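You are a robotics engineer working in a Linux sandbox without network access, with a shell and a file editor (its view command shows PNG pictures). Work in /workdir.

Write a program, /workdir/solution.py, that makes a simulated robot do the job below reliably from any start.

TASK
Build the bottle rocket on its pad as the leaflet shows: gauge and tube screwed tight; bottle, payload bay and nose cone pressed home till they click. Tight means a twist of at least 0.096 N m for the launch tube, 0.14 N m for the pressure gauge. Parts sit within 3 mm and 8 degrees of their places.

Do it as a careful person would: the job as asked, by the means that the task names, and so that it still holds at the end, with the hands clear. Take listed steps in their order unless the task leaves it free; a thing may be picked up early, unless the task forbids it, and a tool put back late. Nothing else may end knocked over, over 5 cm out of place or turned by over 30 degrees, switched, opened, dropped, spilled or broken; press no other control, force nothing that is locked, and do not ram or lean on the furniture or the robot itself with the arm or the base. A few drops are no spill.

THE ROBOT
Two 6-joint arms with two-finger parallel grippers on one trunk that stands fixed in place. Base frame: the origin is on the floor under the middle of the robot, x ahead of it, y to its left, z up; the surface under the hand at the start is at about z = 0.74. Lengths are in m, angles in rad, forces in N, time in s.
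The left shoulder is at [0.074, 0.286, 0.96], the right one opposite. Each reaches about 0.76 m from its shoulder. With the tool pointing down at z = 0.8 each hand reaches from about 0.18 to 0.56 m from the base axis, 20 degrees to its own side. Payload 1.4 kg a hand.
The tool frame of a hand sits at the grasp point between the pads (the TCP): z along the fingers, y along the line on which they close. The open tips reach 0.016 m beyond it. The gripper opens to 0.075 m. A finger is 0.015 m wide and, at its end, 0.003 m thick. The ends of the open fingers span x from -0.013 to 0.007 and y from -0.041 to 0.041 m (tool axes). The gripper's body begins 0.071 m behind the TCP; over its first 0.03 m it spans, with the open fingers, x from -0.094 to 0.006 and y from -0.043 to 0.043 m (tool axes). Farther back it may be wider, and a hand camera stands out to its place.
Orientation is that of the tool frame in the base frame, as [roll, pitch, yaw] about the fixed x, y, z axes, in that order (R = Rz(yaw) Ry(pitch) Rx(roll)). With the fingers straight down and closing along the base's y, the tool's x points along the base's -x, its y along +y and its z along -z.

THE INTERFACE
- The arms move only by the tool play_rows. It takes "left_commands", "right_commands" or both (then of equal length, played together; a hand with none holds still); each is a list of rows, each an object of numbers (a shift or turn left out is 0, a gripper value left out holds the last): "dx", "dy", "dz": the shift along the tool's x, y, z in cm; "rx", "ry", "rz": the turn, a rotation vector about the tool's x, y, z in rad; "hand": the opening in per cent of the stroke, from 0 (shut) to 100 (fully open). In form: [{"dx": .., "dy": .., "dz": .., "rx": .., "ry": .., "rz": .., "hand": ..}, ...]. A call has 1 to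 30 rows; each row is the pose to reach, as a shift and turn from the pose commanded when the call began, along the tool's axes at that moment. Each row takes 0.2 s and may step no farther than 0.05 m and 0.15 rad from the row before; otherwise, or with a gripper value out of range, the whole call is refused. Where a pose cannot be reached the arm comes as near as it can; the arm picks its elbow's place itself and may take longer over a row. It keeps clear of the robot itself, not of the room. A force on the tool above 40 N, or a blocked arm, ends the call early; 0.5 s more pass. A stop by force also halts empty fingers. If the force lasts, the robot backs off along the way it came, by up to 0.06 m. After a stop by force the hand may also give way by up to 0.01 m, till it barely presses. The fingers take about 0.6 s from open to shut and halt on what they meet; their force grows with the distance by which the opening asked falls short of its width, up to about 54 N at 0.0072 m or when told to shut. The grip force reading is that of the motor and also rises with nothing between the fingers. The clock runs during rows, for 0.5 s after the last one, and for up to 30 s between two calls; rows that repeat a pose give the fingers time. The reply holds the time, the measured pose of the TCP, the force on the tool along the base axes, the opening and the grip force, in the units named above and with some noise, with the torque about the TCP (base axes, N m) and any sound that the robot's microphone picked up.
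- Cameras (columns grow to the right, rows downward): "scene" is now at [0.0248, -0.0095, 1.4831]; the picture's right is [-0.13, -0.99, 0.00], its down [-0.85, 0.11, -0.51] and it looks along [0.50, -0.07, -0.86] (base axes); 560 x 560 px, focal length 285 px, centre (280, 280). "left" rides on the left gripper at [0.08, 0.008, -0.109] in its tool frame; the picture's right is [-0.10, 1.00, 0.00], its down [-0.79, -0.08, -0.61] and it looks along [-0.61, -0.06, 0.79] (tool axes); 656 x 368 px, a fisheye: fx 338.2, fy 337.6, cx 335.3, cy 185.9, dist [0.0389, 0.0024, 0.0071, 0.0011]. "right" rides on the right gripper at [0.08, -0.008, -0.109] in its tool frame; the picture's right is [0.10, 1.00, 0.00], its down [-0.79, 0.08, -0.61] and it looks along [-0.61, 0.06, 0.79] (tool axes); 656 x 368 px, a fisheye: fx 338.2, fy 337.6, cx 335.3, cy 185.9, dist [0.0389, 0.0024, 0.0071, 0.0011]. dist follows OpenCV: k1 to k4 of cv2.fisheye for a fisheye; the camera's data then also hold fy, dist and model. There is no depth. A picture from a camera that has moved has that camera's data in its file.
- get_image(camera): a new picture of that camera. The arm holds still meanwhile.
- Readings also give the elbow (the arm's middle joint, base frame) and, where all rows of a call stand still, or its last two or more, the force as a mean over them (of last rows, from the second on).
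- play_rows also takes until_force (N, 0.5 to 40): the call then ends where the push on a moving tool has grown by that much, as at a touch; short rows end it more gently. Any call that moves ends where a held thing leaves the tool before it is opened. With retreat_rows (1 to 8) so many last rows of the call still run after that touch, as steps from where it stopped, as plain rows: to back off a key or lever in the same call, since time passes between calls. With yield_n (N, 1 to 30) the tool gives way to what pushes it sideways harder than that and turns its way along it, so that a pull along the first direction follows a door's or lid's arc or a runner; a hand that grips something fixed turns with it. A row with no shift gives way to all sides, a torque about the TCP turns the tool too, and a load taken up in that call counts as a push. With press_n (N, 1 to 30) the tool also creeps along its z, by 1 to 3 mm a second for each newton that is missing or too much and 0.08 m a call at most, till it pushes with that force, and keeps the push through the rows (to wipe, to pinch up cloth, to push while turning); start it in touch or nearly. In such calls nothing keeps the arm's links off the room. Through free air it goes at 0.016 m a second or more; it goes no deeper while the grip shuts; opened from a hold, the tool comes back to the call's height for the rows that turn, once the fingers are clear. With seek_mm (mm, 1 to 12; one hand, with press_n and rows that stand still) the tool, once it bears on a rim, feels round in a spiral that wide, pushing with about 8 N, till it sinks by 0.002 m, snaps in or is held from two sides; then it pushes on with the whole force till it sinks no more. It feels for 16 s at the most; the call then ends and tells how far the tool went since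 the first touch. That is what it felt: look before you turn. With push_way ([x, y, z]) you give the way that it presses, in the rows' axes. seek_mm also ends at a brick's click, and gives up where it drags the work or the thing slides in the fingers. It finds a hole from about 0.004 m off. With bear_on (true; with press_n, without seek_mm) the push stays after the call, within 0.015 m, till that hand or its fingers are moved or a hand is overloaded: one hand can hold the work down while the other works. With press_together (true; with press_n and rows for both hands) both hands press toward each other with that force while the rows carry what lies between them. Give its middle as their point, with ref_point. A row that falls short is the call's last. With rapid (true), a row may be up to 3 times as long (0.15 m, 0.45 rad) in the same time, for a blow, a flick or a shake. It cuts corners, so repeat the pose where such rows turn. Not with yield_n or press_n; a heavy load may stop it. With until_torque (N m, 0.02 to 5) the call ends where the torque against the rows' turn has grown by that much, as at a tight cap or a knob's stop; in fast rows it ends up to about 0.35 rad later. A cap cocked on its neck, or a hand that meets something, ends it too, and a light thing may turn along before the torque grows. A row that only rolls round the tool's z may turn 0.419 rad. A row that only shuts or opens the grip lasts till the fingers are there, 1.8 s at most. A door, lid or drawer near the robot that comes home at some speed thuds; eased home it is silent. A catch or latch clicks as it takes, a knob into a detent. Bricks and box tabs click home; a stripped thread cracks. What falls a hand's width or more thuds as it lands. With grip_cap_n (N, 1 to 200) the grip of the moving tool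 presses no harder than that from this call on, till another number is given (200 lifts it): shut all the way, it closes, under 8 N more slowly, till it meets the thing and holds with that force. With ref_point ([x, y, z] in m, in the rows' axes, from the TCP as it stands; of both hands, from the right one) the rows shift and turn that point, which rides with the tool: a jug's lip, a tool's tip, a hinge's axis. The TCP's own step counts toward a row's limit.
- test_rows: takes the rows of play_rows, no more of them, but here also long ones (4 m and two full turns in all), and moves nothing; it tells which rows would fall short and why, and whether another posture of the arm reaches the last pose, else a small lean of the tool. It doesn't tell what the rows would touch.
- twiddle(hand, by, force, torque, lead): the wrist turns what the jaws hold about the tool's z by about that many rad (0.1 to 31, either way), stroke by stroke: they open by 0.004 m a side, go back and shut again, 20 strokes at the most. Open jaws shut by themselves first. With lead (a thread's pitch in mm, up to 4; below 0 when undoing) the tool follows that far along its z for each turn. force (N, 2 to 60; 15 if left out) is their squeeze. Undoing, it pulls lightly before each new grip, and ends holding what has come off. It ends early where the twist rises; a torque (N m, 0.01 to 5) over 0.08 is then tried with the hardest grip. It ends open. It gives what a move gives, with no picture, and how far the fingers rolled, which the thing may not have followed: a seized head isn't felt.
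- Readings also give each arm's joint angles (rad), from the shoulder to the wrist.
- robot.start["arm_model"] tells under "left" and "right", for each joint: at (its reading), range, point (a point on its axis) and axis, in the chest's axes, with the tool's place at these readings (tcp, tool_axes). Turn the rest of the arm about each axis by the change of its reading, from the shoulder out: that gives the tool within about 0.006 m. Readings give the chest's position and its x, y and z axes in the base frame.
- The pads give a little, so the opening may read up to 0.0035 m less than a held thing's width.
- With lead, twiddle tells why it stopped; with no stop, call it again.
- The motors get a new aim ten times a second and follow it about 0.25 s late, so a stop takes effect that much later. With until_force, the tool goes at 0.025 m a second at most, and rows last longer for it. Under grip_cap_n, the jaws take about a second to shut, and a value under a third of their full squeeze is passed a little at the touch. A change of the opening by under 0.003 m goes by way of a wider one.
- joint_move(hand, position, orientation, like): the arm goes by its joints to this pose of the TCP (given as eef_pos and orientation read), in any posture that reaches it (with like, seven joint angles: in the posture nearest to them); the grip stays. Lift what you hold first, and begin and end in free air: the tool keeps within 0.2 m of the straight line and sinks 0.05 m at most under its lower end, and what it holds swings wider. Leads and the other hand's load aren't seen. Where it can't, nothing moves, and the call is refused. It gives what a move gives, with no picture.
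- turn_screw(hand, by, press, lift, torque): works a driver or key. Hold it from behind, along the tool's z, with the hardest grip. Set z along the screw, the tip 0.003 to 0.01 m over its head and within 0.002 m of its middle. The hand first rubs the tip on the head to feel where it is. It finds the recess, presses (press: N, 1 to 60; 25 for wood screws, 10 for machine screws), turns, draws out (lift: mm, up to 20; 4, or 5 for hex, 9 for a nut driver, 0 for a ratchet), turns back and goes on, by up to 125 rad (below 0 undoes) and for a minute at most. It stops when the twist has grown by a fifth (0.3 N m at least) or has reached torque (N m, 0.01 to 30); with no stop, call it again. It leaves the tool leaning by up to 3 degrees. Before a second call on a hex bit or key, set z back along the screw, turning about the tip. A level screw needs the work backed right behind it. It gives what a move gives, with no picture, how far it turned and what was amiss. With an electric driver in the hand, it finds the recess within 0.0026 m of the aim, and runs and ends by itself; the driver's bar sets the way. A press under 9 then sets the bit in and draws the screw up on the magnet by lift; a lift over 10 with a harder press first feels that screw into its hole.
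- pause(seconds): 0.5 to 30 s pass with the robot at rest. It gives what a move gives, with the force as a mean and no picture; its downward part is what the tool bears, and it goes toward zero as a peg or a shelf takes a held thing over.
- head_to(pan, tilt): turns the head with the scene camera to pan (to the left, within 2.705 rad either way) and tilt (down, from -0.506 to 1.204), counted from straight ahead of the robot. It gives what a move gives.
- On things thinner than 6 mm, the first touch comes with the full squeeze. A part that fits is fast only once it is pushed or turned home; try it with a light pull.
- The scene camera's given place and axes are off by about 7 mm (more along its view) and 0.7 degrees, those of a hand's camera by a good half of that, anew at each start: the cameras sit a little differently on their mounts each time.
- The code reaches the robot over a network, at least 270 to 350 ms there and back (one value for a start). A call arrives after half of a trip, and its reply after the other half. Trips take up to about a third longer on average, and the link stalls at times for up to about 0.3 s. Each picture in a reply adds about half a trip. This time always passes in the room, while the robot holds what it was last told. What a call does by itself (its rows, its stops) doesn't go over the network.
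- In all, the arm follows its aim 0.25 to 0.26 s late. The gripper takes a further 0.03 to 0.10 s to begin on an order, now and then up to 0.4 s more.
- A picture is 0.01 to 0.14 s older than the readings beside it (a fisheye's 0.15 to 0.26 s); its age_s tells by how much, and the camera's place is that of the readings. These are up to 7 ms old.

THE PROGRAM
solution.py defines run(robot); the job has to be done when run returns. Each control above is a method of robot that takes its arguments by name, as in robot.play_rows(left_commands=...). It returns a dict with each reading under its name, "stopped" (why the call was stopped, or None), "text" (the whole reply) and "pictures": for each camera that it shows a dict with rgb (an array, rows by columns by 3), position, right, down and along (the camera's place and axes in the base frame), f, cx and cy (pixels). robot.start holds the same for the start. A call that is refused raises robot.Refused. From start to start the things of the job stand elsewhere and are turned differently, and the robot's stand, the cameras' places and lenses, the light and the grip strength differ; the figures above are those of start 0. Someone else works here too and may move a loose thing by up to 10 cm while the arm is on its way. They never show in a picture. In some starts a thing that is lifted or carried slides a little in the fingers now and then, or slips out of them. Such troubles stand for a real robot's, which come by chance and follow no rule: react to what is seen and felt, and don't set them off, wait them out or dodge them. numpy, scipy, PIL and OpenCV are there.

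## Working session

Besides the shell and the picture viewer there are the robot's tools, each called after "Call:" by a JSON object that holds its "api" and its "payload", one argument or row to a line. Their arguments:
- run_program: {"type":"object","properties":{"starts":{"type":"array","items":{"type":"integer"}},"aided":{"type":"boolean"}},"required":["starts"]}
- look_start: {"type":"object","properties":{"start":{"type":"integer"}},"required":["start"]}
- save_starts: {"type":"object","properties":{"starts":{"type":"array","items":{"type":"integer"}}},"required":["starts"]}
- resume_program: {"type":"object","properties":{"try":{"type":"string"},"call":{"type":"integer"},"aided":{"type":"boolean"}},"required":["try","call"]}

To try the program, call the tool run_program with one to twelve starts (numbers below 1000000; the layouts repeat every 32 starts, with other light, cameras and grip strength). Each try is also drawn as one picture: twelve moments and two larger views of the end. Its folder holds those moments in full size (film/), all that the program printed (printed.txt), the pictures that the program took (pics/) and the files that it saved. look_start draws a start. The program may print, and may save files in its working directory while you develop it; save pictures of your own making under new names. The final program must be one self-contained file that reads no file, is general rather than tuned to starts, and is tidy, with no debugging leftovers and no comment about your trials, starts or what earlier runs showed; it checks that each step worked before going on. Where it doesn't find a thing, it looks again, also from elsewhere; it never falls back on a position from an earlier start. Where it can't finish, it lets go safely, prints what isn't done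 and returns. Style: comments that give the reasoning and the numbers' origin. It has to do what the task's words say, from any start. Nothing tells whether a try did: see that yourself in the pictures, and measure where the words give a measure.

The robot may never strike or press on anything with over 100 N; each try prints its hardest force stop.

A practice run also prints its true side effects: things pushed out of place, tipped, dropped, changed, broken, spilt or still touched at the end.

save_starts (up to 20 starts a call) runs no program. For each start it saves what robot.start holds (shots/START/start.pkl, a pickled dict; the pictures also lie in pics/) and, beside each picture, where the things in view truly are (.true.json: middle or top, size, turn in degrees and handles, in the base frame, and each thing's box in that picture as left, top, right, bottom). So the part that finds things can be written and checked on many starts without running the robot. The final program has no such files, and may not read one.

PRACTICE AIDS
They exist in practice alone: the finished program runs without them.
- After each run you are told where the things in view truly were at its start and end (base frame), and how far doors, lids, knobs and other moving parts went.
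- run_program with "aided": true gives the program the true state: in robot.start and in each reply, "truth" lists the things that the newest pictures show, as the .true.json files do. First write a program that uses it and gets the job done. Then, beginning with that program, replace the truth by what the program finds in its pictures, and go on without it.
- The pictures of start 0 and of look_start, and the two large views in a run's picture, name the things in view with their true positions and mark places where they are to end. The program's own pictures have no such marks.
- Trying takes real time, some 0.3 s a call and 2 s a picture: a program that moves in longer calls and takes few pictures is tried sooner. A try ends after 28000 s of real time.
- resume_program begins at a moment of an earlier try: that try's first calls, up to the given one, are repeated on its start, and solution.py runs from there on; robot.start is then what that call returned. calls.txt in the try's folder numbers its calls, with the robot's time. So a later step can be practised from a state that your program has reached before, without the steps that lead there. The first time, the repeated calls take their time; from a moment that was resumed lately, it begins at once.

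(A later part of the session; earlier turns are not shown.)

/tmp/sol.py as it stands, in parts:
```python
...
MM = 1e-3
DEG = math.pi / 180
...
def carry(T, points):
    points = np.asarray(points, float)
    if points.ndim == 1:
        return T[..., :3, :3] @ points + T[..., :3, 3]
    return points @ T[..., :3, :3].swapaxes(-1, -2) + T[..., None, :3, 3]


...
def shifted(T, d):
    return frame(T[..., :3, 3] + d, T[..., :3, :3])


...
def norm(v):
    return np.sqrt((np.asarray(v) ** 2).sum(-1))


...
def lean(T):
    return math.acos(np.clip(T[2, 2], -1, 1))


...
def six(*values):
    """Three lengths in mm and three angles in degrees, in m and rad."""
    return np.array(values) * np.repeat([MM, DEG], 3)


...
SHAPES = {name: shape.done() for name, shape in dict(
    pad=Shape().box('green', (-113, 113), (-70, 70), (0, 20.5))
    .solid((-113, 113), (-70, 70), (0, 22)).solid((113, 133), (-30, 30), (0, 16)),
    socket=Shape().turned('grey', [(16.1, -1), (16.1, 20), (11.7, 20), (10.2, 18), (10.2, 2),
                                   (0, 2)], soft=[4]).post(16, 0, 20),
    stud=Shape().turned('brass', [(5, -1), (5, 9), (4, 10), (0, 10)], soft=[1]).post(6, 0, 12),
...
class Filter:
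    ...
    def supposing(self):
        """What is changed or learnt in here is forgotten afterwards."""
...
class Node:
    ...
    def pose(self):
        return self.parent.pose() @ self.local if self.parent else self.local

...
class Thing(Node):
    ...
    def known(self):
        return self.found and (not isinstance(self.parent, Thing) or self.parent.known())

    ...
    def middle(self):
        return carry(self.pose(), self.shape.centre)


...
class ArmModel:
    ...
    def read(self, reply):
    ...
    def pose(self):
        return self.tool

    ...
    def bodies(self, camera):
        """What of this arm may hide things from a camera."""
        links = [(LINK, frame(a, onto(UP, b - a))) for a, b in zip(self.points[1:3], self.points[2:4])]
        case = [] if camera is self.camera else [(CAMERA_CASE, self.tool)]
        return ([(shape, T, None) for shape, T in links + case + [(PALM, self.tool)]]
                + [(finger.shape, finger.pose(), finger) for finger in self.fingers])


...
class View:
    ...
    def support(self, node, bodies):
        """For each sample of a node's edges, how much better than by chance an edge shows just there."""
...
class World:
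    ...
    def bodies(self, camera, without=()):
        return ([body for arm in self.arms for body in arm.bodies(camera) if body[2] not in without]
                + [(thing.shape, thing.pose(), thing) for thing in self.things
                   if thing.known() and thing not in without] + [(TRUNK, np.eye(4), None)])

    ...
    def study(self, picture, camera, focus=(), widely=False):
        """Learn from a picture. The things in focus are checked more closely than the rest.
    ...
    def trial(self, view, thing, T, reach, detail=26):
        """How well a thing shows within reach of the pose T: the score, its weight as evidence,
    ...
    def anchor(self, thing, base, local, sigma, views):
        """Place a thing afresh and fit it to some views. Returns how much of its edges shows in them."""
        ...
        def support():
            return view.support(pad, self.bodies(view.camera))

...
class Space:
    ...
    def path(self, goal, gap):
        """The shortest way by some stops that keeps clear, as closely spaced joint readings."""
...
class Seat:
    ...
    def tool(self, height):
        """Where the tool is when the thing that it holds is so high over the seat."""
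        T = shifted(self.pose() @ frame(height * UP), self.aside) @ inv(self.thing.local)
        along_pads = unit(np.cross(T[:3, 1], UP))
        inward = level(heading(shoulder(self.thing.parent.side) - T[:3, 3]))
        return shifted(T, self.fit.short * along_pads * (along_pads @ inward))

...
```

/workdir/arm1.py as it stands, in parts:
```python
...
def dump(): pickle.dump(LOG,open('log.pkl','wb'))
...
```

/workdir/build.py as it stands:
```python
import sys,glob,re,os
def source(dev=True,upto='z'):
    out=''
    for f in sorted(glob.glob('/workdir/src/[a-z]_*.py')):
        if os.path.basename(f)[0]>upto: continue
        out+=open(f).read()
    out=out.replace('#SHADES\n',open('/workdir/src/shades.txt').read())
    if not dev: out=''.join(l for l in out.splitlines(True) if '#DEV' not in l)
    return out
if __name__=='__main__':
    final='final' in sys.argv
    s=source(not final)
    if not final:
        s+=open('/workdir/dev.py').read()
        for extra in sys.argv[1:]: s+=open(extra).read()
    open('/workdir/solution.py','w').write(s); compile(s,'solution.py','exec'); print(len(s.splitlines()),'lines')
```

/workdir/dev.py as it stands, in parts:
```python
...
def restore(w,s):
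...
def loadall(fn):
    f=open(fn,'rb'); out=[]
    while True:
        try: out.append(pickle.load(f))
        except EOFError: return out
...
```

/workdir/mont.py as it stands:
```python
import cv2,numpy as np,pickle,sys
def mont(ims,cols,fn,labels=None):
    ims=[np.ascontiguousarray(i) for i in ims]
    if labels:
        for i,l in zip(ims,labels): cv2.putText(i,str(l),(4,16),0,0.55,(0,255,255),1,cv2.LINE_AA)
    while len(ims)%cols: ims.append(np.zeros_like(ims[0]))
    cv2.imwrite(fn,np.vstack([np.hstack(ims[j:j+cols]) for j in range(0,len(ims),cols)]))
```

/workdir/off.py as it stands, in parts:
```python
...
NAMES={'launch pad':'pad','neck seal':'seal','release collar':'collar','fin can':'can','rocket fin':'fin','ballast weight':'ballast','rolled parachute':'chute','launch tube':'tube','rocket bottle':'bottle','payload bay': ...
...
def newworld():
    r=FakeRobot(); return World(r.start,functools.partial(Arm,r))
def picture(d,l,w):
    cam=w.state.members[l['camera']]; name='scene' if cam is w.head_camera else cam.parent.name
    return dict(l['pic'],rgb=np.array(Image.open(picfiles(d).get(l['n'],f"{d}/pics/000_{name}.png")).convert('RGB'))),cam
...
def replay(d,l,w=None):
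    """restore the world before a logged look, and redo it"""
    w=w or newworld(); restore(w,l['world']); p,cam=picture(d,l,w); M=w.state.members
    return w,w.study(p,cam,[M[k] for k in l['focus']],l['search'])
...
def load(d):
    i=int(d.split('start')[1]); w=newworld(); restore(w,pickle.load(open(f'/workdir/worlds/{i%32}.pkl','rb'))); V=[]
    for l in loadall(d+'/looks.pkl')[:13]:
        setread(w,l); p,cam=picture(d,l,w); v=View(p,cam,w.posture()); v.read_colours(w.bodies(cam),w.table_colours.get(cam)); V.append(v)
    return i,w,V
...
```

```bash
cd /workdir && cat src/i_arm.py src/e_world.py
```

```text
# ---------------------------------------------------------------------------
# Moving an arm
# ---------------------------------------------------------------------------

class Arm(ArmModel):
    """The poses given to these methods are where the tool is to be in truth."""

    def __init__(self, robot, state, name, start):
        super().__init__(state, name, start)
        self.robot = robot
        self.command = self.reading
        self.lead = np.zeros(6)     # what is added to a command, against sag and friction
        self.opening = STROKE
        self.parked = False
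        self.stopped, self.heard = None, ''
        self.adrift, self.joint_angles = False, None

    def play(self, commands, **options):
        """Play poses as the motors count them. Returns False if that was stopped on the way."""
        self.parked = False
        for first in range(0, len(commands), 30):
            batch = commands[first:first + 30]
            steps = inv(self.command) @ np.array(batch)
            rows = [dict(zip(('dx', 'dy', 'dz', 'rx', 'ry', 'rz', 'hand'),
                             map(float, (*100 * D[:3, 3], *rotvec(D), 100 * self.opening / STROKE))))
                    for D in steps]
            try:
                reply = self.robot.play_rows(**{f'{self.name}_commands': rows}, **options)
            except self.robot.Refused as refusal:
                raise Trouble(f'a move of the {self.name} arm was refused: {refusal}') from None
            self.read(reply)
            self.command, self.joint_angles = batch[-1], reply[f'{self.name}_joint angles']
            self.heard += str(reply.get('heard') or '')
            self.stopped = reply['stopped'] or ('out of reach' in reply['text'] and 'out of reach')
            if self.stopped:
                self.command, self.adrift = self.reading, True
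                return False
        return True

    def take_bearings(self):
        """After a stop, rows count from where the tool was at that moment, which is not told. Half a
        degree of doubt is 5 mm at arm's length. A move by the joints is given outright, and ends that."""
        here = self.reading
        with contextlib.suppress(self.robot.Refused):
            self.read(self.robot.joint_move(
                hand=self.name, position=here[:3, 3].tolist(), like=list(self.joint_angles),
                orientation=Rotation.from_matrix(here[:3, :3]).as_euler('xyz').tolist()))
            self.command, self.adrift = here, False

    def follow(self, q, pace=0.045, hold=0, **options):
        """Go along joint readings, at most pace (one figure, or one for each) in a row's time."""
        poses = np.concatenate([[self.command], nudged(forward(self.side, q)[2], self.lead)])
        steps = inv(poses[:-1]) @ poses[1:]
        pace = np.broadcast_to(pace, len(q))
        # A row may step 0.05 m and 0.15 rad; slow rows turn more slowly too.
        time = np.r_[0, np.cumsum(np.maximum(
            norm(steps[:, :3, 3]) / pace, norm(rotvec(steps)) / np.minimum(0.13, 8 * pace)) + 1e-9)]
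        commands = []
        for t in np.linspace(0, time[-1], math.ceil(time[-1]) + 1)[1:]:
            i = min(np.searchsorted(time, t), len(q)) - 1
            share = (t - time[i]) / (time[i + 1] - time[i])
            commands.append(nudged(poses[i], share * offset(poses[i], poses[i + 1])))
        return self.play(commands + commands[-1:] * hold, **options)

    def reach(self, poses):
        q = self.solve(np.array(poses))
        if slack(q).min() < 0:
            raise Trouble(f'out of the {self.name} arm\'s reach')
        return q

    def line(self, T, pace=0.015):
        """Go straight to T."""
        if not self.follow(self.reach([T]), pace):
            raise Trouble(f'the {self.name} arm was stopped: {self.stopped}')

    def settle(self, T, across=0.001, along=0.002, tries=4, pace=0.015):
        """Go straight to T, and correct until the readings agree: across and along the upright.
        The height is corrected only once, as the fingers may be standing on something."""
        self.line(T, pace)
        for again in range(tries):
            miss = offset(self.tool, T)
            if norm(miss[:2]) < across and (abs(miss[2]) < along or again) and norm(miss[3:]) < 0.012:
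                return
            self.trim(T, [0.7, 0.7, 0, 0.7, 0.7, 0.7] if again else [0.9, 0.9, 0.9, 0.7, 0.7, 0.7])
            self.line(T, pace)

    def trim(self, T, share=0.9, point=None):
        """From now on, make up for a share of the tool's miss of T, as it shows at some point."""
        miss = offset(self.tool, T)
        lever = np.zeros(3) if point is None else point - self.tool[:3, 3]
        miss[:3] += np.cross(miss[3:], lever)
        miss *= share
        miss[:3] -= np.cross(miss[3:], lever)
        self.lead = np.clip(self.lead + miss, -LEAD_LIMIT, LEAD_LIMIT)

    def press(self, T, point, force):
        """With the tool at T, bear down on a point with so many N.

        Each joint is sent as far beyond as its share of the load calls for. A command that merely
        lay lower would also push outward, and cock the part."""
        torques = np.cross(self.axes, point - self.points) @ (-force * UP)
        if not self.follow(self.reach([T]) + torques / STIFFNESS, 0.008, hold=1):
            raise Trouble(f'the {self.name} arm was stopped: {self.stopped}')

    def grip(self, opening, squeeze=None):
        """Bring the fingers to an opening, pressing with no more than a squeeze in N on the way."""
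        self.opening = min(opening, STROKE)
        self.play([self.command] * (6 if squeeze else 2), **({'grip_cap_n': squeeze} if squeeze else {}))

    def roll_lag(self):
        """By how much the last joint trails its command, clockwise."""
        return (inverse(self.side, self.command) - self.q)[5]

    def ease(self):
        """Stop pushing against whatever the hand has met."""
        self.follow(self.q[None], 0.015)


LEAD_LIMIT = six(10, 10, 14, 2, 2, 2)       # more than sag and friction call for
STIFFNESS = np.array([120, 120, 120, 45, 11, 11])   # of the joints, in N m for each rad of lag


# ---------------------------------------------------------------------------
# What is where: one Kalman filter over the arms' errors, the cameras and the things
# ---------------------------------------------------------------------------

class Filter:
    def __init__(self):
        self.members = []
        self.P = np.zeros((0, 0))

    def enrol(self, member, sigma):
        """Give a member its share of the state, and return where that lies."""
        start = len(self.P)
        self.P = np.pad(self.P, (0, len(sigma)))
        self.P[start:, start:] = np.diag(np.square(sigma))
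        self.members.append(member)
        return slice(start, len(self.P))

    def correct(self, step):
        for member in self.members:
            if step[member.at].any():
                member.correct(step[member.at])

    @contextlib.contextmanager
    def supposing(self):
        """What is changed or learnt in here is forgotten afterwards."""
        P, saved = self.P.copy(), [dict(vars(member)) for member in self.members]
        yield
        self.P = P
        for member, fields in zip(self.members, saved):
            vars(member).update(fields)


class Node:
    """A frame that rides on a parent (None: the room). Its place there is being estimated."""

    def __init__(self, state, parent=None, local=np.eye(4), sigma=np.zeros(6)):
        self.state, self.parent, self.local = state, parent, local
        self.at = state.enrol(self, sigma)

    def pose(self):
        return self.parent.pose() @ self.local if self.parent else self.local

    def place(self):
        return self.pose()[:3, 3]

    def jacobian(self):
        """The twist of this frame in the room for each unit of the state."""
        if self.parent:
            J, axes = self.parent.jacobian(), self.parent.pose()[:3, :3]
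        else:
            J, axes = np.zeros((6, len(self.state.P))), np.eye(3)
        J[:, self.at] += pose_twists(self.place(), axes)
        return J

    def correct(self, step):
        self.local = nudged(self.local, step)

    def blur(self, sigma, pivot=None, axes=np.eye(3)):
        """Allow that it has shifted, and turned about a pivot; all is given in its parent's frame."""
        M = pose_twists(np.zeros(3) if pivot is None else pivot - self.local[:3, 3], axes)
        self.state.P[self.at, self.at] += M * np.square(sigma) @ M.T

    def put(self, parent, local, sigma, pivot=None):
        """Forget where it was."""
        self.parent, self.local = parent, local
        self.state.P[self.at] = self.state.P[:, self.at] = 0
        self.blur(sigma, pivot)


class Thing(Node):
    def __init__(self, state, kind, *where):
        super().__init__(state, *where)
        self.kind, self.shape = kind, SHAPES[kind]
        self.found = self.parent is not None
        self.built = False      # it has been fitted to the rocket
        self.screwed = False    # it may be caught in its thread, and would take the pad along if lifted
        self.touched = False    # it has been between the fingers, and so may have fallen over
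        self.seat = None        # the place in which it has last stood or been tried
        self.last_place = None
        self.missed_at = []     # places on the table at which it was sought in vain

    def known(self):
        return self.found and (not isinstance(self.parent, Thing) or self.parent.known())

    def rides_on(self, other):
        return other in (self, self.parent) or isinstance(self.parent, Thing) and self.parent.rides_on(other)

    def middle(self):
        return carry(self.pose(), self.shape.centre)


class Finger(Node):
    """Seeing the fingers tells how the camera sits on the hand."""

    def __init__(self, arm, side):
        self.state, self.parent, self.side = arm.state, arm, side
        self.kind, self.shape = 'finger', FINGERS[side]

    @property
    def local(self):
        return frame([0, self.side * self.parent.gap / 2, 0])

    def jacobian(self):
        return self.parent.jacobian()


class ArmModel:
    """Where an arm truly is, given its readings.

    The readings are off by an offset in each joint, by the joints' give under the arm's weight,
    by a shift and tilt of the mount, and by a small rest that changes from posture to posture."""

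    TYPICAL = np.r_[np.zeros(6), 0, 0, 0.01, 0.008, np.zeros(4), -0.018, np.zeros(6)]
    DRIFT = six(0.7, 0.7, 0.7, 0.08, 0.08, 0.08)
    SPREAD = np.r_[0.015, 0.015, 0.02, 0.04, 0.04, 0.025, 0.001, 0.0015, 0.006, 0.008,
                   0.004, 0.004, 0.005, 0.004, 0.007, DRIFT]

    def __init__(self, state, name, start):
        self.state, self.name, self.side = state, name, 1 if name == 'left' else -1
        self.errors = self.TYPICAL.copy()
        self.at = state.enrol(self, self.SPREAD)
        self.q = None
        self.read(start)
        self.fingers = [Finger(self, side) for side in (-1, 1)]
        self.camera = Node(state, self, inv(self.reading) @ camera_pose(start['pictures'][name]),
                           six(3, 2.5, 4, 0.3, 0.3, 0.3))

    def read(self, reply):
        position, angles, self.gap, self.force, self.moment = (
            np.array(reply[f'{self.name}_{key}'])
            for key in ('eef_pos', 'orientation', 'finger_gap', 'wrist_force', 'moment'))
        self.reading = frame(position, Rotation.from_euler('xyz', angles).as_matrix())
        q = inverse(self.side, self.reading)
        if self.q is not None:
            rest = slice(self.at.stop - 6, self.at.stop)
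            keep = math.exp(-norm(q - self.q) / 0.4)
            self.errors[-6:] *= keep
            self.state.P[rest] *= keep
            self.state.P[:, rest] *= keep
            self.state.P[rest, rest] += np.diag(self.DRIFT ** 2 * (1 - keep ** 2))
        self.q = q
        self.correct(0)

    def correct(self, step):
        self.errors = self.errors + step
        R = rot([*self.errors[13:15], 0])
        self.mount = frame(shoulder(self.side) - R @ shoulder(self.side) + self.errors[10:13], R)
        self.points, self.axes, self.tool = self.chain(self.q)

    def bend(self, q):
        bend = np.zeros_like(q) + self.errors[:6]
        bend[..., 1:5] += self.errors[6:10] * weight_torques(q)
        return bend

    def chain(self, q):
        """As forward(), but what is true when the joints read q."""
        points, axes, tool = forward(self.side, q + self.bend(q))
        return (carry(self.mount, points), axes @ self.mount[:3, :3].T,
                nudged(self.mount @ tool, self.errors[-6:]))

    def solve(self, T):
        """What the joints have to read for the tool to be truly at T."""
        q = inverse(self.side, inv(self.mount) @ nudged(T, -self.errors[-6:]))
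        return q - self.bend(q - self.bend(q))

    def pose(self):
        return self.tool

    def jacobian(self):
        J = np.zeros((6, len(self.state.P)))
        joints = twists(self.axes, self.points)
        J[:, self.at] = np.hstack([joints, joints[:, 1:5] * weight_torques(self.q),
                                   pose_twists(self.points[0])[:, :5],
                                   pose_twists(self.tool[:3, 3])])
        return J

    def bodies(self, camera):
        """What of this arm may hide things from a camera."""
        links = [(LINK, frame(a, onto(UP, b - a))) for a, b in zip(self.points[1:3], self.points[2:4])]
        case = [] if camera is self.camera else [(CAMERA_CASE, self.tool)]
        return ([(shape, T, None) for shape, T in links + case + [(PALM, self.tool)]]
                + [(finger.shape, finger.pose(), finger) for finger in self.fingers])


def camera_pose(picture):
    return frame(picture['position'], Rotation.from_matrix(
        np.array([picture[axis] for axis in ('right', 'down', 'along')]).T).as_matrix())
```

```bash
cd /workdir && cat > sl.py <<'E'
# perturb held things by a slide and see what one look makes of it
exec(open('/workdir/off.py').read())
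kinds=sys.argv[1].split(','); runs=[d for p in sys.argv[2].split(',') for d in sorted(glob.glob(f'/workdir/runs/{p}*'))]; per=int(sys.argv[3]); slides=eval(sys.argv[4])
w=newworld(); M=w.state.members; res={}
for d in runs:
    cnt={}
    for l in loadall(d+'/looks.pkl'):
        if not l['focus']: continue
        e=l['world']['members'][l['focus'][0]]
        k=e.get('kind')
        if k not in kinds or e['parent'] is None or M[e['parent']] not in w.arms: continue
        cnt[k]=cnt.get(k,0)+1
        if cnt[k]>per: continue
        out=[]
        for s in slides:
            restore(w,l['world']); t=M[l['focus'][0]]; up=t.parent.tool[2,:3]
            t.local=shifted(t.local,s*MM*up); p,cam=picture(d,l,w); w.study(p,cam,[M[i] for i in l['focus']],l['search'])
            c=[x for x in l['truth'] or [] if NAMES.get(x['name'])==k]
            if not c or not t.known(): out.append(np.nan); continue
            x=min(c,key=lambda x:norm(t.middle()-x['centre'])); out.append((t.middle()-x['centre'])[2]*1e3)
        own=cam.parent is M[e['parent']]
        res.setdefault((k,own),[]).append(out)
        if '-v' in sys.argv: print(os.path.basename(d),l['n'],k,'own' if own else 'side',np.round(out,1))
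for k,r in sorted(res.items()):
    r=np.array(r); print(k,len(r),'share within 3.5 mm:',(abs(r)<3.5).mean(0).round(2).tolist())
E
export OMP_NUM_THREADS=1 OPENBLAS_NUM_THREADS=1; time (python3 sl.py tube 058 6 '(0,-15,15)' -v > /tmp/a.txt & python3 sl.py gauge,seal,collar,can,fin,bottle,bay,ballast,chute,nose 057_start12 5 '(0,-15,15)' > /tmp/b.txt; wait); cat /tmp/a.txt /tmp/b.txt
```

```text
058_start160 43 tube own [ -0.1 -15.5  13.4]
058_start160 45 tube own [ -0.1 -15.3  14.6]
058_start160 49 tube own [ -0.3 -15.2  14.4]
058_start160 50 tube side [  0.2 -15.1  14.8]
058_start160 53 tube own [  0.5 -14.5  15.4]
058_start160 54 tube side [  0.5 -14.5  15.4]
058_start161 42 tube own [ -0.1 -14.9  14. ]
058_start161 44 tube own [ 0.1 -1.8 -0.1]
058_start161 48 tube own [ 0.1 -4.6  0.9]
058_start161 49 tube side [  0.9 -14.3  15.4]
058_start161 52 tube own [-0.2 -1.4  4.5]
058_start161 53 tube side [  0.1 -15.   14.9]
058_start162 40 tube own [ -0.  -14.9  14.6]
058_start162 42 tube own [-0.7 -8.5 14.2]
058_start162 46 tube own [-0.7 -5.   2.8]
058_start162 47 tube side [ -0.2 -15.5  14.3]
058_start162 50 tube own [-0.3 -4.7  2.7]
058_start162 51 tube side [  0.1 -15.3  14.6]
058_start163 43 tube own [  0.6 -14.7  15. ]
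058_start163 45 tube own [  0.6 -14.7  15.4]
058_start163 49 tube own [  0.2 -15.   14.8]
058_start163 50 tube side [  0.2 -15.    0.6]
058_start163 53 tube own [  0.3 -14.9  14.8]
058_start163 54 tube side [  0.2 -14.6  15.3]
058_start165 44 tube own [  0.3 -13.8  15.5]
058_start165 46 tube own [-0.4 -2.9 14.5]
058_start165 50 tube own [-0.2 -3.3  0.2]
058_start165 51 tube side [  0.2 -14.8  15.1]
058_start165 54 tube own [ 0.6 -1.5  0.9]
058_start165 55 tube side [  0.8 -14.3  15.8]
058_start167 43 tube own [  0.9 -14.1  15.3]
058_start167 45 tube own [  0.8 -14.   15.7]
058_start167 49 tube own [  0.6 -14.3  15.5]
058_start167 50 tube side [  0.6 -14.4  15.6]
058_start167 53 tube own [  0.8 -14.   15.7]
058_start167 54 tube side [  0.8 -14.2  15.7]
058_start169 43 tube own [  0.2 -15.2  14.2]
058_start169 45 tube own [ -1.4 -16.7  13.3]
058_start169 49 tube own [ -1.4 -16.7  13.3]
058_start169 50 tube side [-0.9 -6.3  0.8]
058_start169 53 tube own [ -0.7 -15.8  13.8]
058_start169 54 tube side [ -0.5 -15.6  14.3]
058_start171 43 tube own [  0.6 -14.9  14.4]
058_start171 45 tube own [  0.8 -14.7  15. ]
058_start171 49 tube own [  0.7 -14.8  15. ]
058_start171 50 tube side [ -0.2 -14.6  15.3]
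058_start171 53 tube own [  0.8 -14.7  14.2]
058_start171 54 tube side [  0.8 -14.2  15.9]
058_start174 43 tube own [  1.9 -12.7  16.2]
058_start174 45 tube own [26.7 11.  40.5]
058_start174 48 tube own [ -1.5 -16.7  13.3]
058_start174 50 tube own [ -2.5 -17.6  12.4]
058_start174 53 tube own [ -1.  -16.2  13.8]
058_start174 55 tube own [ -2.5 -17.4  12.5]
058_start177 40 tube own [-14.3 -14.5  15.2]
058_start177 42 tube own [-14.9 -29.9  -0.2]
058_start177 46 tube own [-15.  -30.1  -0.4]
058_start177 47 tube side [-15. -30.  -0.]
058_start177 50 tube own [-15.3 -30.3  -0.5]
058_start177 51 tube side [-15.1 -30.4  -0.4]
058_start180 44 tube own [  0.9 -13.9  14.7]
058_start180 46 tube own [  0.9 -14.2  15.6]
058_start180 50 tube own [  1.2 -13.9  15.9]
058_start180 51 tube side [  1.4 -13.6  16.3]
058_start180 54 tube own [  1.6 -13.4  16.3]
058_start180 55 tube side [  1.6 -13.4  16.5]
058_start187 40 tube own [  0.3 -14.8  14.6]
058_start187 42 tube own [ 0.5 -3.7 15.5]
058_start187 46 tube own [  0.4 -14.5  15.3]
058_start187 47 tube side [  0.4 -14.4  15.5]
058_start187 50 tube own [ 0.5 -4.6  0.7]
058_start187 51 tube side [  0.4 -14.4  15.5]
('tube', False) 22 share within 3.5 mm: [0.91, 0.0, 0.18]
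('tube', True) 50 share within 3.5 mm: [0.9, 0.1, 0.2]
('ballast', False) 2 share within 3.5 mm: [1.0, 0.0, 0.5]
('ballast', True) 8 share within 3.5 mm: [1.0, 0.38, 0.5]
('bay', False) 2 share within 3.5 mm: [1.0, 0.0, 0.0]
('bay', True) 8 share within 3.5 mm: [1.0, 0.38, 0.0]
('bottle', False) 2 share within 3.5 mm: [1.0, 1.0, 0.5]
('bottle', True) 8 share within 3.5 mm: [1.0, 1.0, 0.75]
('can', False) 2 share within 3.5 mm: [1.0, 0.5, 1.0]
('can', True) 8 share within 3.5 mm: [1.0, 0.0, 0.0]
('chute', False) 2 share within 3.5 mm: [1.0, 0.5, 0.5]
('chute', True) 8 share within 3.5 mm: [1.0, 0.88, 0.5]
('collar', False) 2 share within 3.5 mm: [1.0, 1.0, 1.0]
('collar', True) 8 share within 3.5 mm: [1.0, 1.0, 0.75]
('fin', False) 2 share within 3.5 mm: [1.0, 0.5, 1.0]
('fin', True) 8 share within 3.5 mm: [1.0, 0.62, 0.38]
('gauge', False) 2 share within 3.5 mm: [1.0, 0.5, 1.0]
('gauge', True) 8 share within 3.5 mm: [1.0, 0.75, 0.75]
('nose', False) 2 share within 3.5 mm: [1.0, 1.0, 1.0]
('nose', True) 8 share within 3.5 mm: [1.0, 1.0, 1.0]
('seal', False) 2 share within 3.5 mm: [1.0, 1.0, 0.5]
('seal', True) 8 share within 3.5 mm: [1.0, 1.0, 1.0]
real	2m17.745s
user	3m29.887s
sys	0m2.516s
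```

```bash
cd /workdir && cat > jumps.py <<'E'
exec(open('/workdir/off.py').read())
w=newworld(); M=w.state.members; A=[M.index(a) for a in w.arms]; n=0
for d in sorted(glob.glob('/workdir/runs/0[45]*')):
    if not os.path.exists(d+'/looks.pkl'): continue
    try: L=loadall(d+'/looks.pkl')
    except Exception: continue
    last=None
    for l in L:
        if not l['focus'] or not l['truth']: last=None; continue
        ms=l['world']['members']; e=ms[l['focus'][0]]; k=e.get('kind')
        c=[x for x in l['truth'] if NAMES.get(x['name'])==k]
        if e['parent'] not in A or not c: last=None; continue
        T=ms[e['parent']]['tool']; mid=carry(T@e['local'],SHAPES[k].centre)
        x=min(c,key=lambda x:norm(mid-x['centre'])); err=(np.array(x['centre'])-mid)
        if last is None: n+=1; ref=err*[1,1,0]; fresh=True; jump=err*[0,0,1]
        else: fresh=False; jump=err-last
        last=err*[1,1,0] if abs(err[2])<0.004 else err
        if 0.004<abs(jump[2])<0.03 and abs(err[2])>0.004 and abs(x['tilt']-lean(T@e['local'])/DEG)<60: print(os.path.basename(d),l['n'],k,'first' if fresh else '',np.round(jump*1e3,1),'tilt',x['tilt'])
print(n,'holds')
E
export OMP_NUM_THREADS=1 OPENBLAS_NUM_THREADS=1; time python3 jumps.py > /tmp/j.txt; wc -l /tmp/j.txt; grep -v ' seal ' /tmp/j.txt | tail -80
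```

```text
45 /tmp/j.txt
057_start132 843 bay  [ 1.2 -2.2 -5.7] tilt 0
057_start133 44 gauge  [ -3.8   1.6 -19.3] tilt 1
057_start137 541 collar  [-7.4  3.3  8.4] tilt 47
057_start137 555 collar  [ 0.7 -0.8  4.1] tilt 47
057_start137 562 collar  [-1.3  0.4  4.2] tilt 48
057_start137 591 collar  [1.3 0.4 4.3] tilt 49
057_start137 597 collar  [0.1 0.2 5.2] tilt 50
057_start137 612 collar  [-0.6 -1.1  5.6] tilt 50
057_start137 617 collar  [ 0.4 -0.3  8.7] tilt 47
057_start137 670 collar first [-0.  -0.  18.7] tilt 1
057_start137 908 fin first [-0.  -0.  -6.2] tilt 4
057_start137 1181 fin  [-1.1  0.4 -4.4] tilt 0
057_start137 1231 fin  [ 1.1 -0.6 -4.4] tilt 0
057_start137 1252 fin  [-3.2  0.7 -5.3] tilt 2
057_start137 1401 fin first [-0.  -0.  -4.1] tilt 2
057_start156 76 gauge  [ 1.7 -0.7  4.4] tilt 2
058_start174 45 tube  [  7.3  14.  -26.8] tilt 25
058_start177 42 tube  [-0.6 -1.1 14.1] tilt 1
058_start177 94 tube first [-0.  -0.   5.7] tilt 110
239 holds
real	0m1.315s
user	0m1.042s
sys	0m0.220s
```

```bash
cd /workdir && cat > sl2.py <<'E'
# merits of slid poses for held things
exec(open('/workdir/off.py').read())
kinds=sys.argv[1].split(','); runs=[d for p in sys.argv[2].split(',') for d in sorted(glob.glob(f'/workdir/runs/{p}*'))]; per=int(sys.argv[3])
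w=newworld(); M=w.state.members; res=[]
for d in runs:
    cnt={}
    for l in loadall(d+'/looks.pkl'):
        if not l['focus']: continue
        e=l['world']['members'][l['focus'][0]]
        k=e.get('kind')
        if k not in kinds or e['parent'] is None or M[e['parent']] not in w.arms: continue
        cnt[k]=cnt.get(k,0)+1
        if cnt[k]>per: continue
        _,v=replay(d,l,w); t=M[l['focus'][0]]; up=t.parent.tool[2,:3]
        c=[x for x in l['truth'] or [] if NAMES.get(x['name'])==k]
        if not c or not t.known(): continue
        x=min(c,key=lambda x:norm(t.middle()-x['centre'])); out=[]
        sup=v.support(t,w.bodies(v.camera))
        for s in (0,-7,7,-14,14,-21,21):
            with w.state.supposing():
                m=w.anchor(t,t.parent,shifted(t.local,s*MM*up),six(4,.4,4,.7,5,.7),[v])
                out.append(((t.middle()-x['centre'])[2]*1e3,m,w.trial(v,t,t.pose(),0.001)[0]))
        res.append((os.path.basename(d),l['n'],k,v.camera.parent is t.parent,len(sup),sup.sum(),np.array(out)))
pickle.dump(res,open(sys.argv[4],'wb'))
E
export OMP_NUM_THREADS=1 OPENBLAS_NUM_THREADS=1; ls -d runs/057*; time (python3 sl2.py tube 058 5 /tmp/m1.pkl & python3 sl2.py gauge,seal,collar,can,fin,bottle,bay,ballast,chute,nose 057_start12,057_start15 4 /tmp/m2.pkl; wait)
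cat > /tmp/an.py <<'E'
import pickle,numpy as np,sys
for f in sys.argv[1:]:
  for d,n,k,own,N,s,o in sorted(pickle.load(open(f,'rb')),key=lambda r:(r[2],r[3])):
    g=abs(o[:,0])<3; b=abs(o[:,0])>5
    print(d[9:],n,k,'own' if own else 'side',N,'now %.0f'%s,'true %.0f'%(o[g,1].max() if g.any() else np.nan),'false',' '.join('%+.0f:%.0f'%(a,m) for a,m,c in o[b]),'| col %.2f %.2f'%(o[g,2].max() if g.any() else np.nan,o[b,2].max() if b.any() else np.nan))
E
python3 /tmp/an.py /tmp/m1.pkl
```

```text
runs/057_start128
runs/057_start129
runs/057_start131
runs/057_start132
runs/057_start133
runs/057_start134
runs/057_start136
runs/057_start137
runs/057_start148
runs/057_start155
runs/057_start156
runs/057_start157
160 50 tube side 97 now 28 true 28 false -10:19 +7:21 -17:15 +18:15 | col 0.42 0.40
161 49 tube side 92 now 22 true 26 false +8:23 -8:28 +8:23 -19:23 +22:0 | col 0.46 0.49
162 47 tube side 101 now 38 true 38 false -11:26 +10:24 -18:21 +16:21 | col 0.31 0.23
163 50 tube side 82 now 33 true 42 false -6:34 -14:31 +6:33 -19:30 +14:26 | col 0.46 0.43
165 51 tube side 97 now 24 true 27 false -8:28 +7:24 -14:22 +13:18 -21:22 +21:12 | col 0.09 0.08
167 50 tube side 92 now 8 true 9 false -7:9 +7:7 -14:8 +12:5 -21:8 +22:0 | col -0.29 0.00
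169 50 tube side 86 now 14 true 24 false -6:24 -13:20 +6:20 -18:21 +19:10 | col 0.30 0.30
171 50 tube side 89 now 14 true 14 false -9:11 +7:0 -16:9 +12:8 -21:9 +21:0 | col -0.17 0.00
177 47 tube side 112 now 21 true 32 false -12:23 -22:23 -7:24 -27:19 -36:18 | col 0.16 0.12
180 51 tube side 83 now 22 true 21 false +8:20 -10:20 +12:16 -18:20 +22:0 | col 0.51 0.52
187 47 tube side 82 now 10 true 15 false -8:11 +5:12 -14:11 +13:2 -22:10 +21:0 | col -0.06 -0.00
160 43 tube own 182 now 90 true 93 false -9:50 +9:54 -14:46 +13:45 | col 0.83 0.74
160 45 tube own 184 now 83 true 82 false -11:44 +9:45 -17:40 +14:44 | col 0.70 0.74
160 49 tube own 183 now 81 true 83 false -10:51 +9:53 -17:42 +13:44 | col 0.66 0.76
160 53 tube own 187 now 81 true 85 false -10:43 +9:44 -16:50 +15:44 | col 0.65 0.75
161 42 tube own 182 now 90 true 91 false -11:39 +8:59 -17:46 +14:39 | col 0.86 0.74
161 44 tube own 178 now 86 true 86 false -7:32 +7:51 -17:39 +19:39 | col 0.74 0.77
161 48 tube own 180 now 86 true 83 false -7:34 +7:47 -17:43 +20:38 | col 0.71 0.77
161 52 tube own 182 now 82 true 83 false -7:34 +7:40 -18:42 +19:38 | col 0.69 0.74
162 40 tube own 184 now 90 true 88 false -10:43 +8:58 -18:47 +14:33 | col 0.89 0.75
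162 42 tube own 180 now 84 true 81 false -9:41 +6:55 -16:39 +13:40 | col 0.79 0.75
162 46 tube own 179 now 83 true 85 false -10:35 +6:52 -18:38 +13:34 | col 0.81 0.82
162 50 tube own 183 now 83 true 87 false -8:45 +7:47 -17:49 +15:23 | col 0.77 0.76
163 43 tube own 202 now 87 true 87 false -10:50 +9:52 -17:50 +15:52 | col 0.62 0.68
163 45 tube own 205 now 78 true 78 false -13:52 +9:53 -20:47 +21:49 | col 0.31 0.37
163 49 tube own 199 now 81 true 78 false -5:40 +7:59 -16:51 +15:53 -21:51 +21:43 | col 0.19 0.26
163 53 tube own 197 now 81 true 79 false -7:51 -15:53 +15:55 -20:50 +21:45 | col 0.23 0.33
165 44 tube own 186 now 76 true 80 false -9:38 +8:57 -14:39 +14:40 | col 0.79 0.84
165 46 tube own 182 now 88 true 91 false -8:51 +8:57 -15:54 +14:48 | col 0.73 0.77
165 50 tube own 182 now 84 true 87 false -9:44 +8:54 -16:52 +15:47 | col 0.74 0.76
165 54 tube own 186 now 85 true 88 false -8:48 +9:51 -17:48 +16:45 | col 0.72 0.71
167 43 tube own 203 now 87 true 93 false -10:63 +9:61 -14:61 +15:57 | col 0.77 0.84
167 45 tube own 196 now 82 true 83 false -9:52 +10:61 -14:48 +16:57 | col 0.68 0.75
167 49 tube own 192 now 80 true 81 false -7:52 +10:61 -15:49 +16:56 | col 0.65 0.73
167 53 tube own 196 now 83 true 83 false -8:49 +10:57 -15:54 +16:54 | col 0.65 0.72
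169 43 tube own 161 now 71 true 70 false -9:51 -15:54 +8:58 -22:50 +15:57 | col 0.56 0.70
169 45 tube own 158 now 66 true 64 false -10:52 -18:51 +7:58 -23:52 +13:54 | col 0.37 0.52
169 49 tube own 157 now 67 true 63 false -10:50 -18:49 +8:57 -25:48 +14:51 | col 0.32 0.48
169 53 tube own 160 now 65 true 70 false -9:51 -17:49 +8:58 -23:50 +15:53 | col 0.25 0.39
171 43 tube own 161 now 70 true 73 false -15:47 +8:50 -18:47 +18:31 | col 0.59 0.66
171 45 tube own 157 now 59 true 63 false -7:42 +5:48 -15:41 +9:46 -22:39 +15:37 | col 0.37 0.49
171 49 tube own 159 now 59 true 60 false +5:52 -15:41 +10:46 -21:43 +16:34 | col 0.27 0.37
171 53 tube own 161 now 56 true 59 false -8:42 +6:47 -15:42 +11:41 -20:41 +21:35 | col 0.21 0.29
174 43 tube own 139 now 4 true 12 false +9:8 -10:12 +15:3 -18:12 +23:4 | col -0.01 -0.02
174 45 tube own 137 now 7 true nan false +28:10 +21:12 +34:8 +13:7 +40:11 +7:6 +47:5 | col nan -0.14
174 48 tube own 138 now 2 true 5 false -7:6 +5:2 -16:3 +12:1 -23:3 +18:-2 | col -0.12 -0.10
174 50 tube own 139 now 4 true 5 false -8:7 -16:6 +11:6 -23:6 +18:4 | col -0.13 -0.13
174 53 tube own 140 now 3 true 3 false -6:6 +8:3 -15:3 +13:1 -22:2 +19:-1 | col -0.12 -0.11
177 40 tube own 168 now 66 true nan false -17:65 -23:58 -12:66 -28:52 -32:49 | col nan 0.89
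177 42 tube own 162 now 52 true 61 false -18:52 -25:41 -10:52 -33:37 -35:37 | col 0.50 0.79
177 46 tube own 161 now 56 true 63 false -17:57 -24:48 -11:55 -33:39 -37:42 | col 0.51 0.80
177 50 tube own 168 now 56 true 61 false -18:56 -25:45 -11:56 -33:41 -36:38 | col 0.51 0.80
180 44 tube own 194 now 84 true 99 false -8:48 +9:45 -16:46 +14:48 | col 0.75 0.81
180 46 tube own 190 now 62 true 66 false +5:50 -8:42 +10:40 -17:43 +17:25 | col 0.35 0.44
180 50 tube own 192 now 68 true 71 false +6:48 -9:37 +12:40 -18:38 +18:29 | col 0.34 0.41
180 54 tube own 194 now 67 true 65 false +6:47 -9:39 +11:41 -17:40 +19:26 | col 0.30 0.35
187 40 tube own 203 now 100 true 91 false -10:43 +8:66 -16:50 +15:57 | col 0.85 0.79
187 42 tube own 203 now 99 true 95 false -8:51 +10:67 -13:53 +15:62 | col 0.72 0.79
187 46 tube own 198 now 95 true 95 false -8:41 +10:53 -17:55 +16:68 | col 0.70 0.75
187 50 tube own 199 now 96 true 99 false -8:47 +10:54 -16:56 +16:62 | col 0.69 0.76
real	2m11.446s
user	2m48.045s
sys	0m0.235s
```

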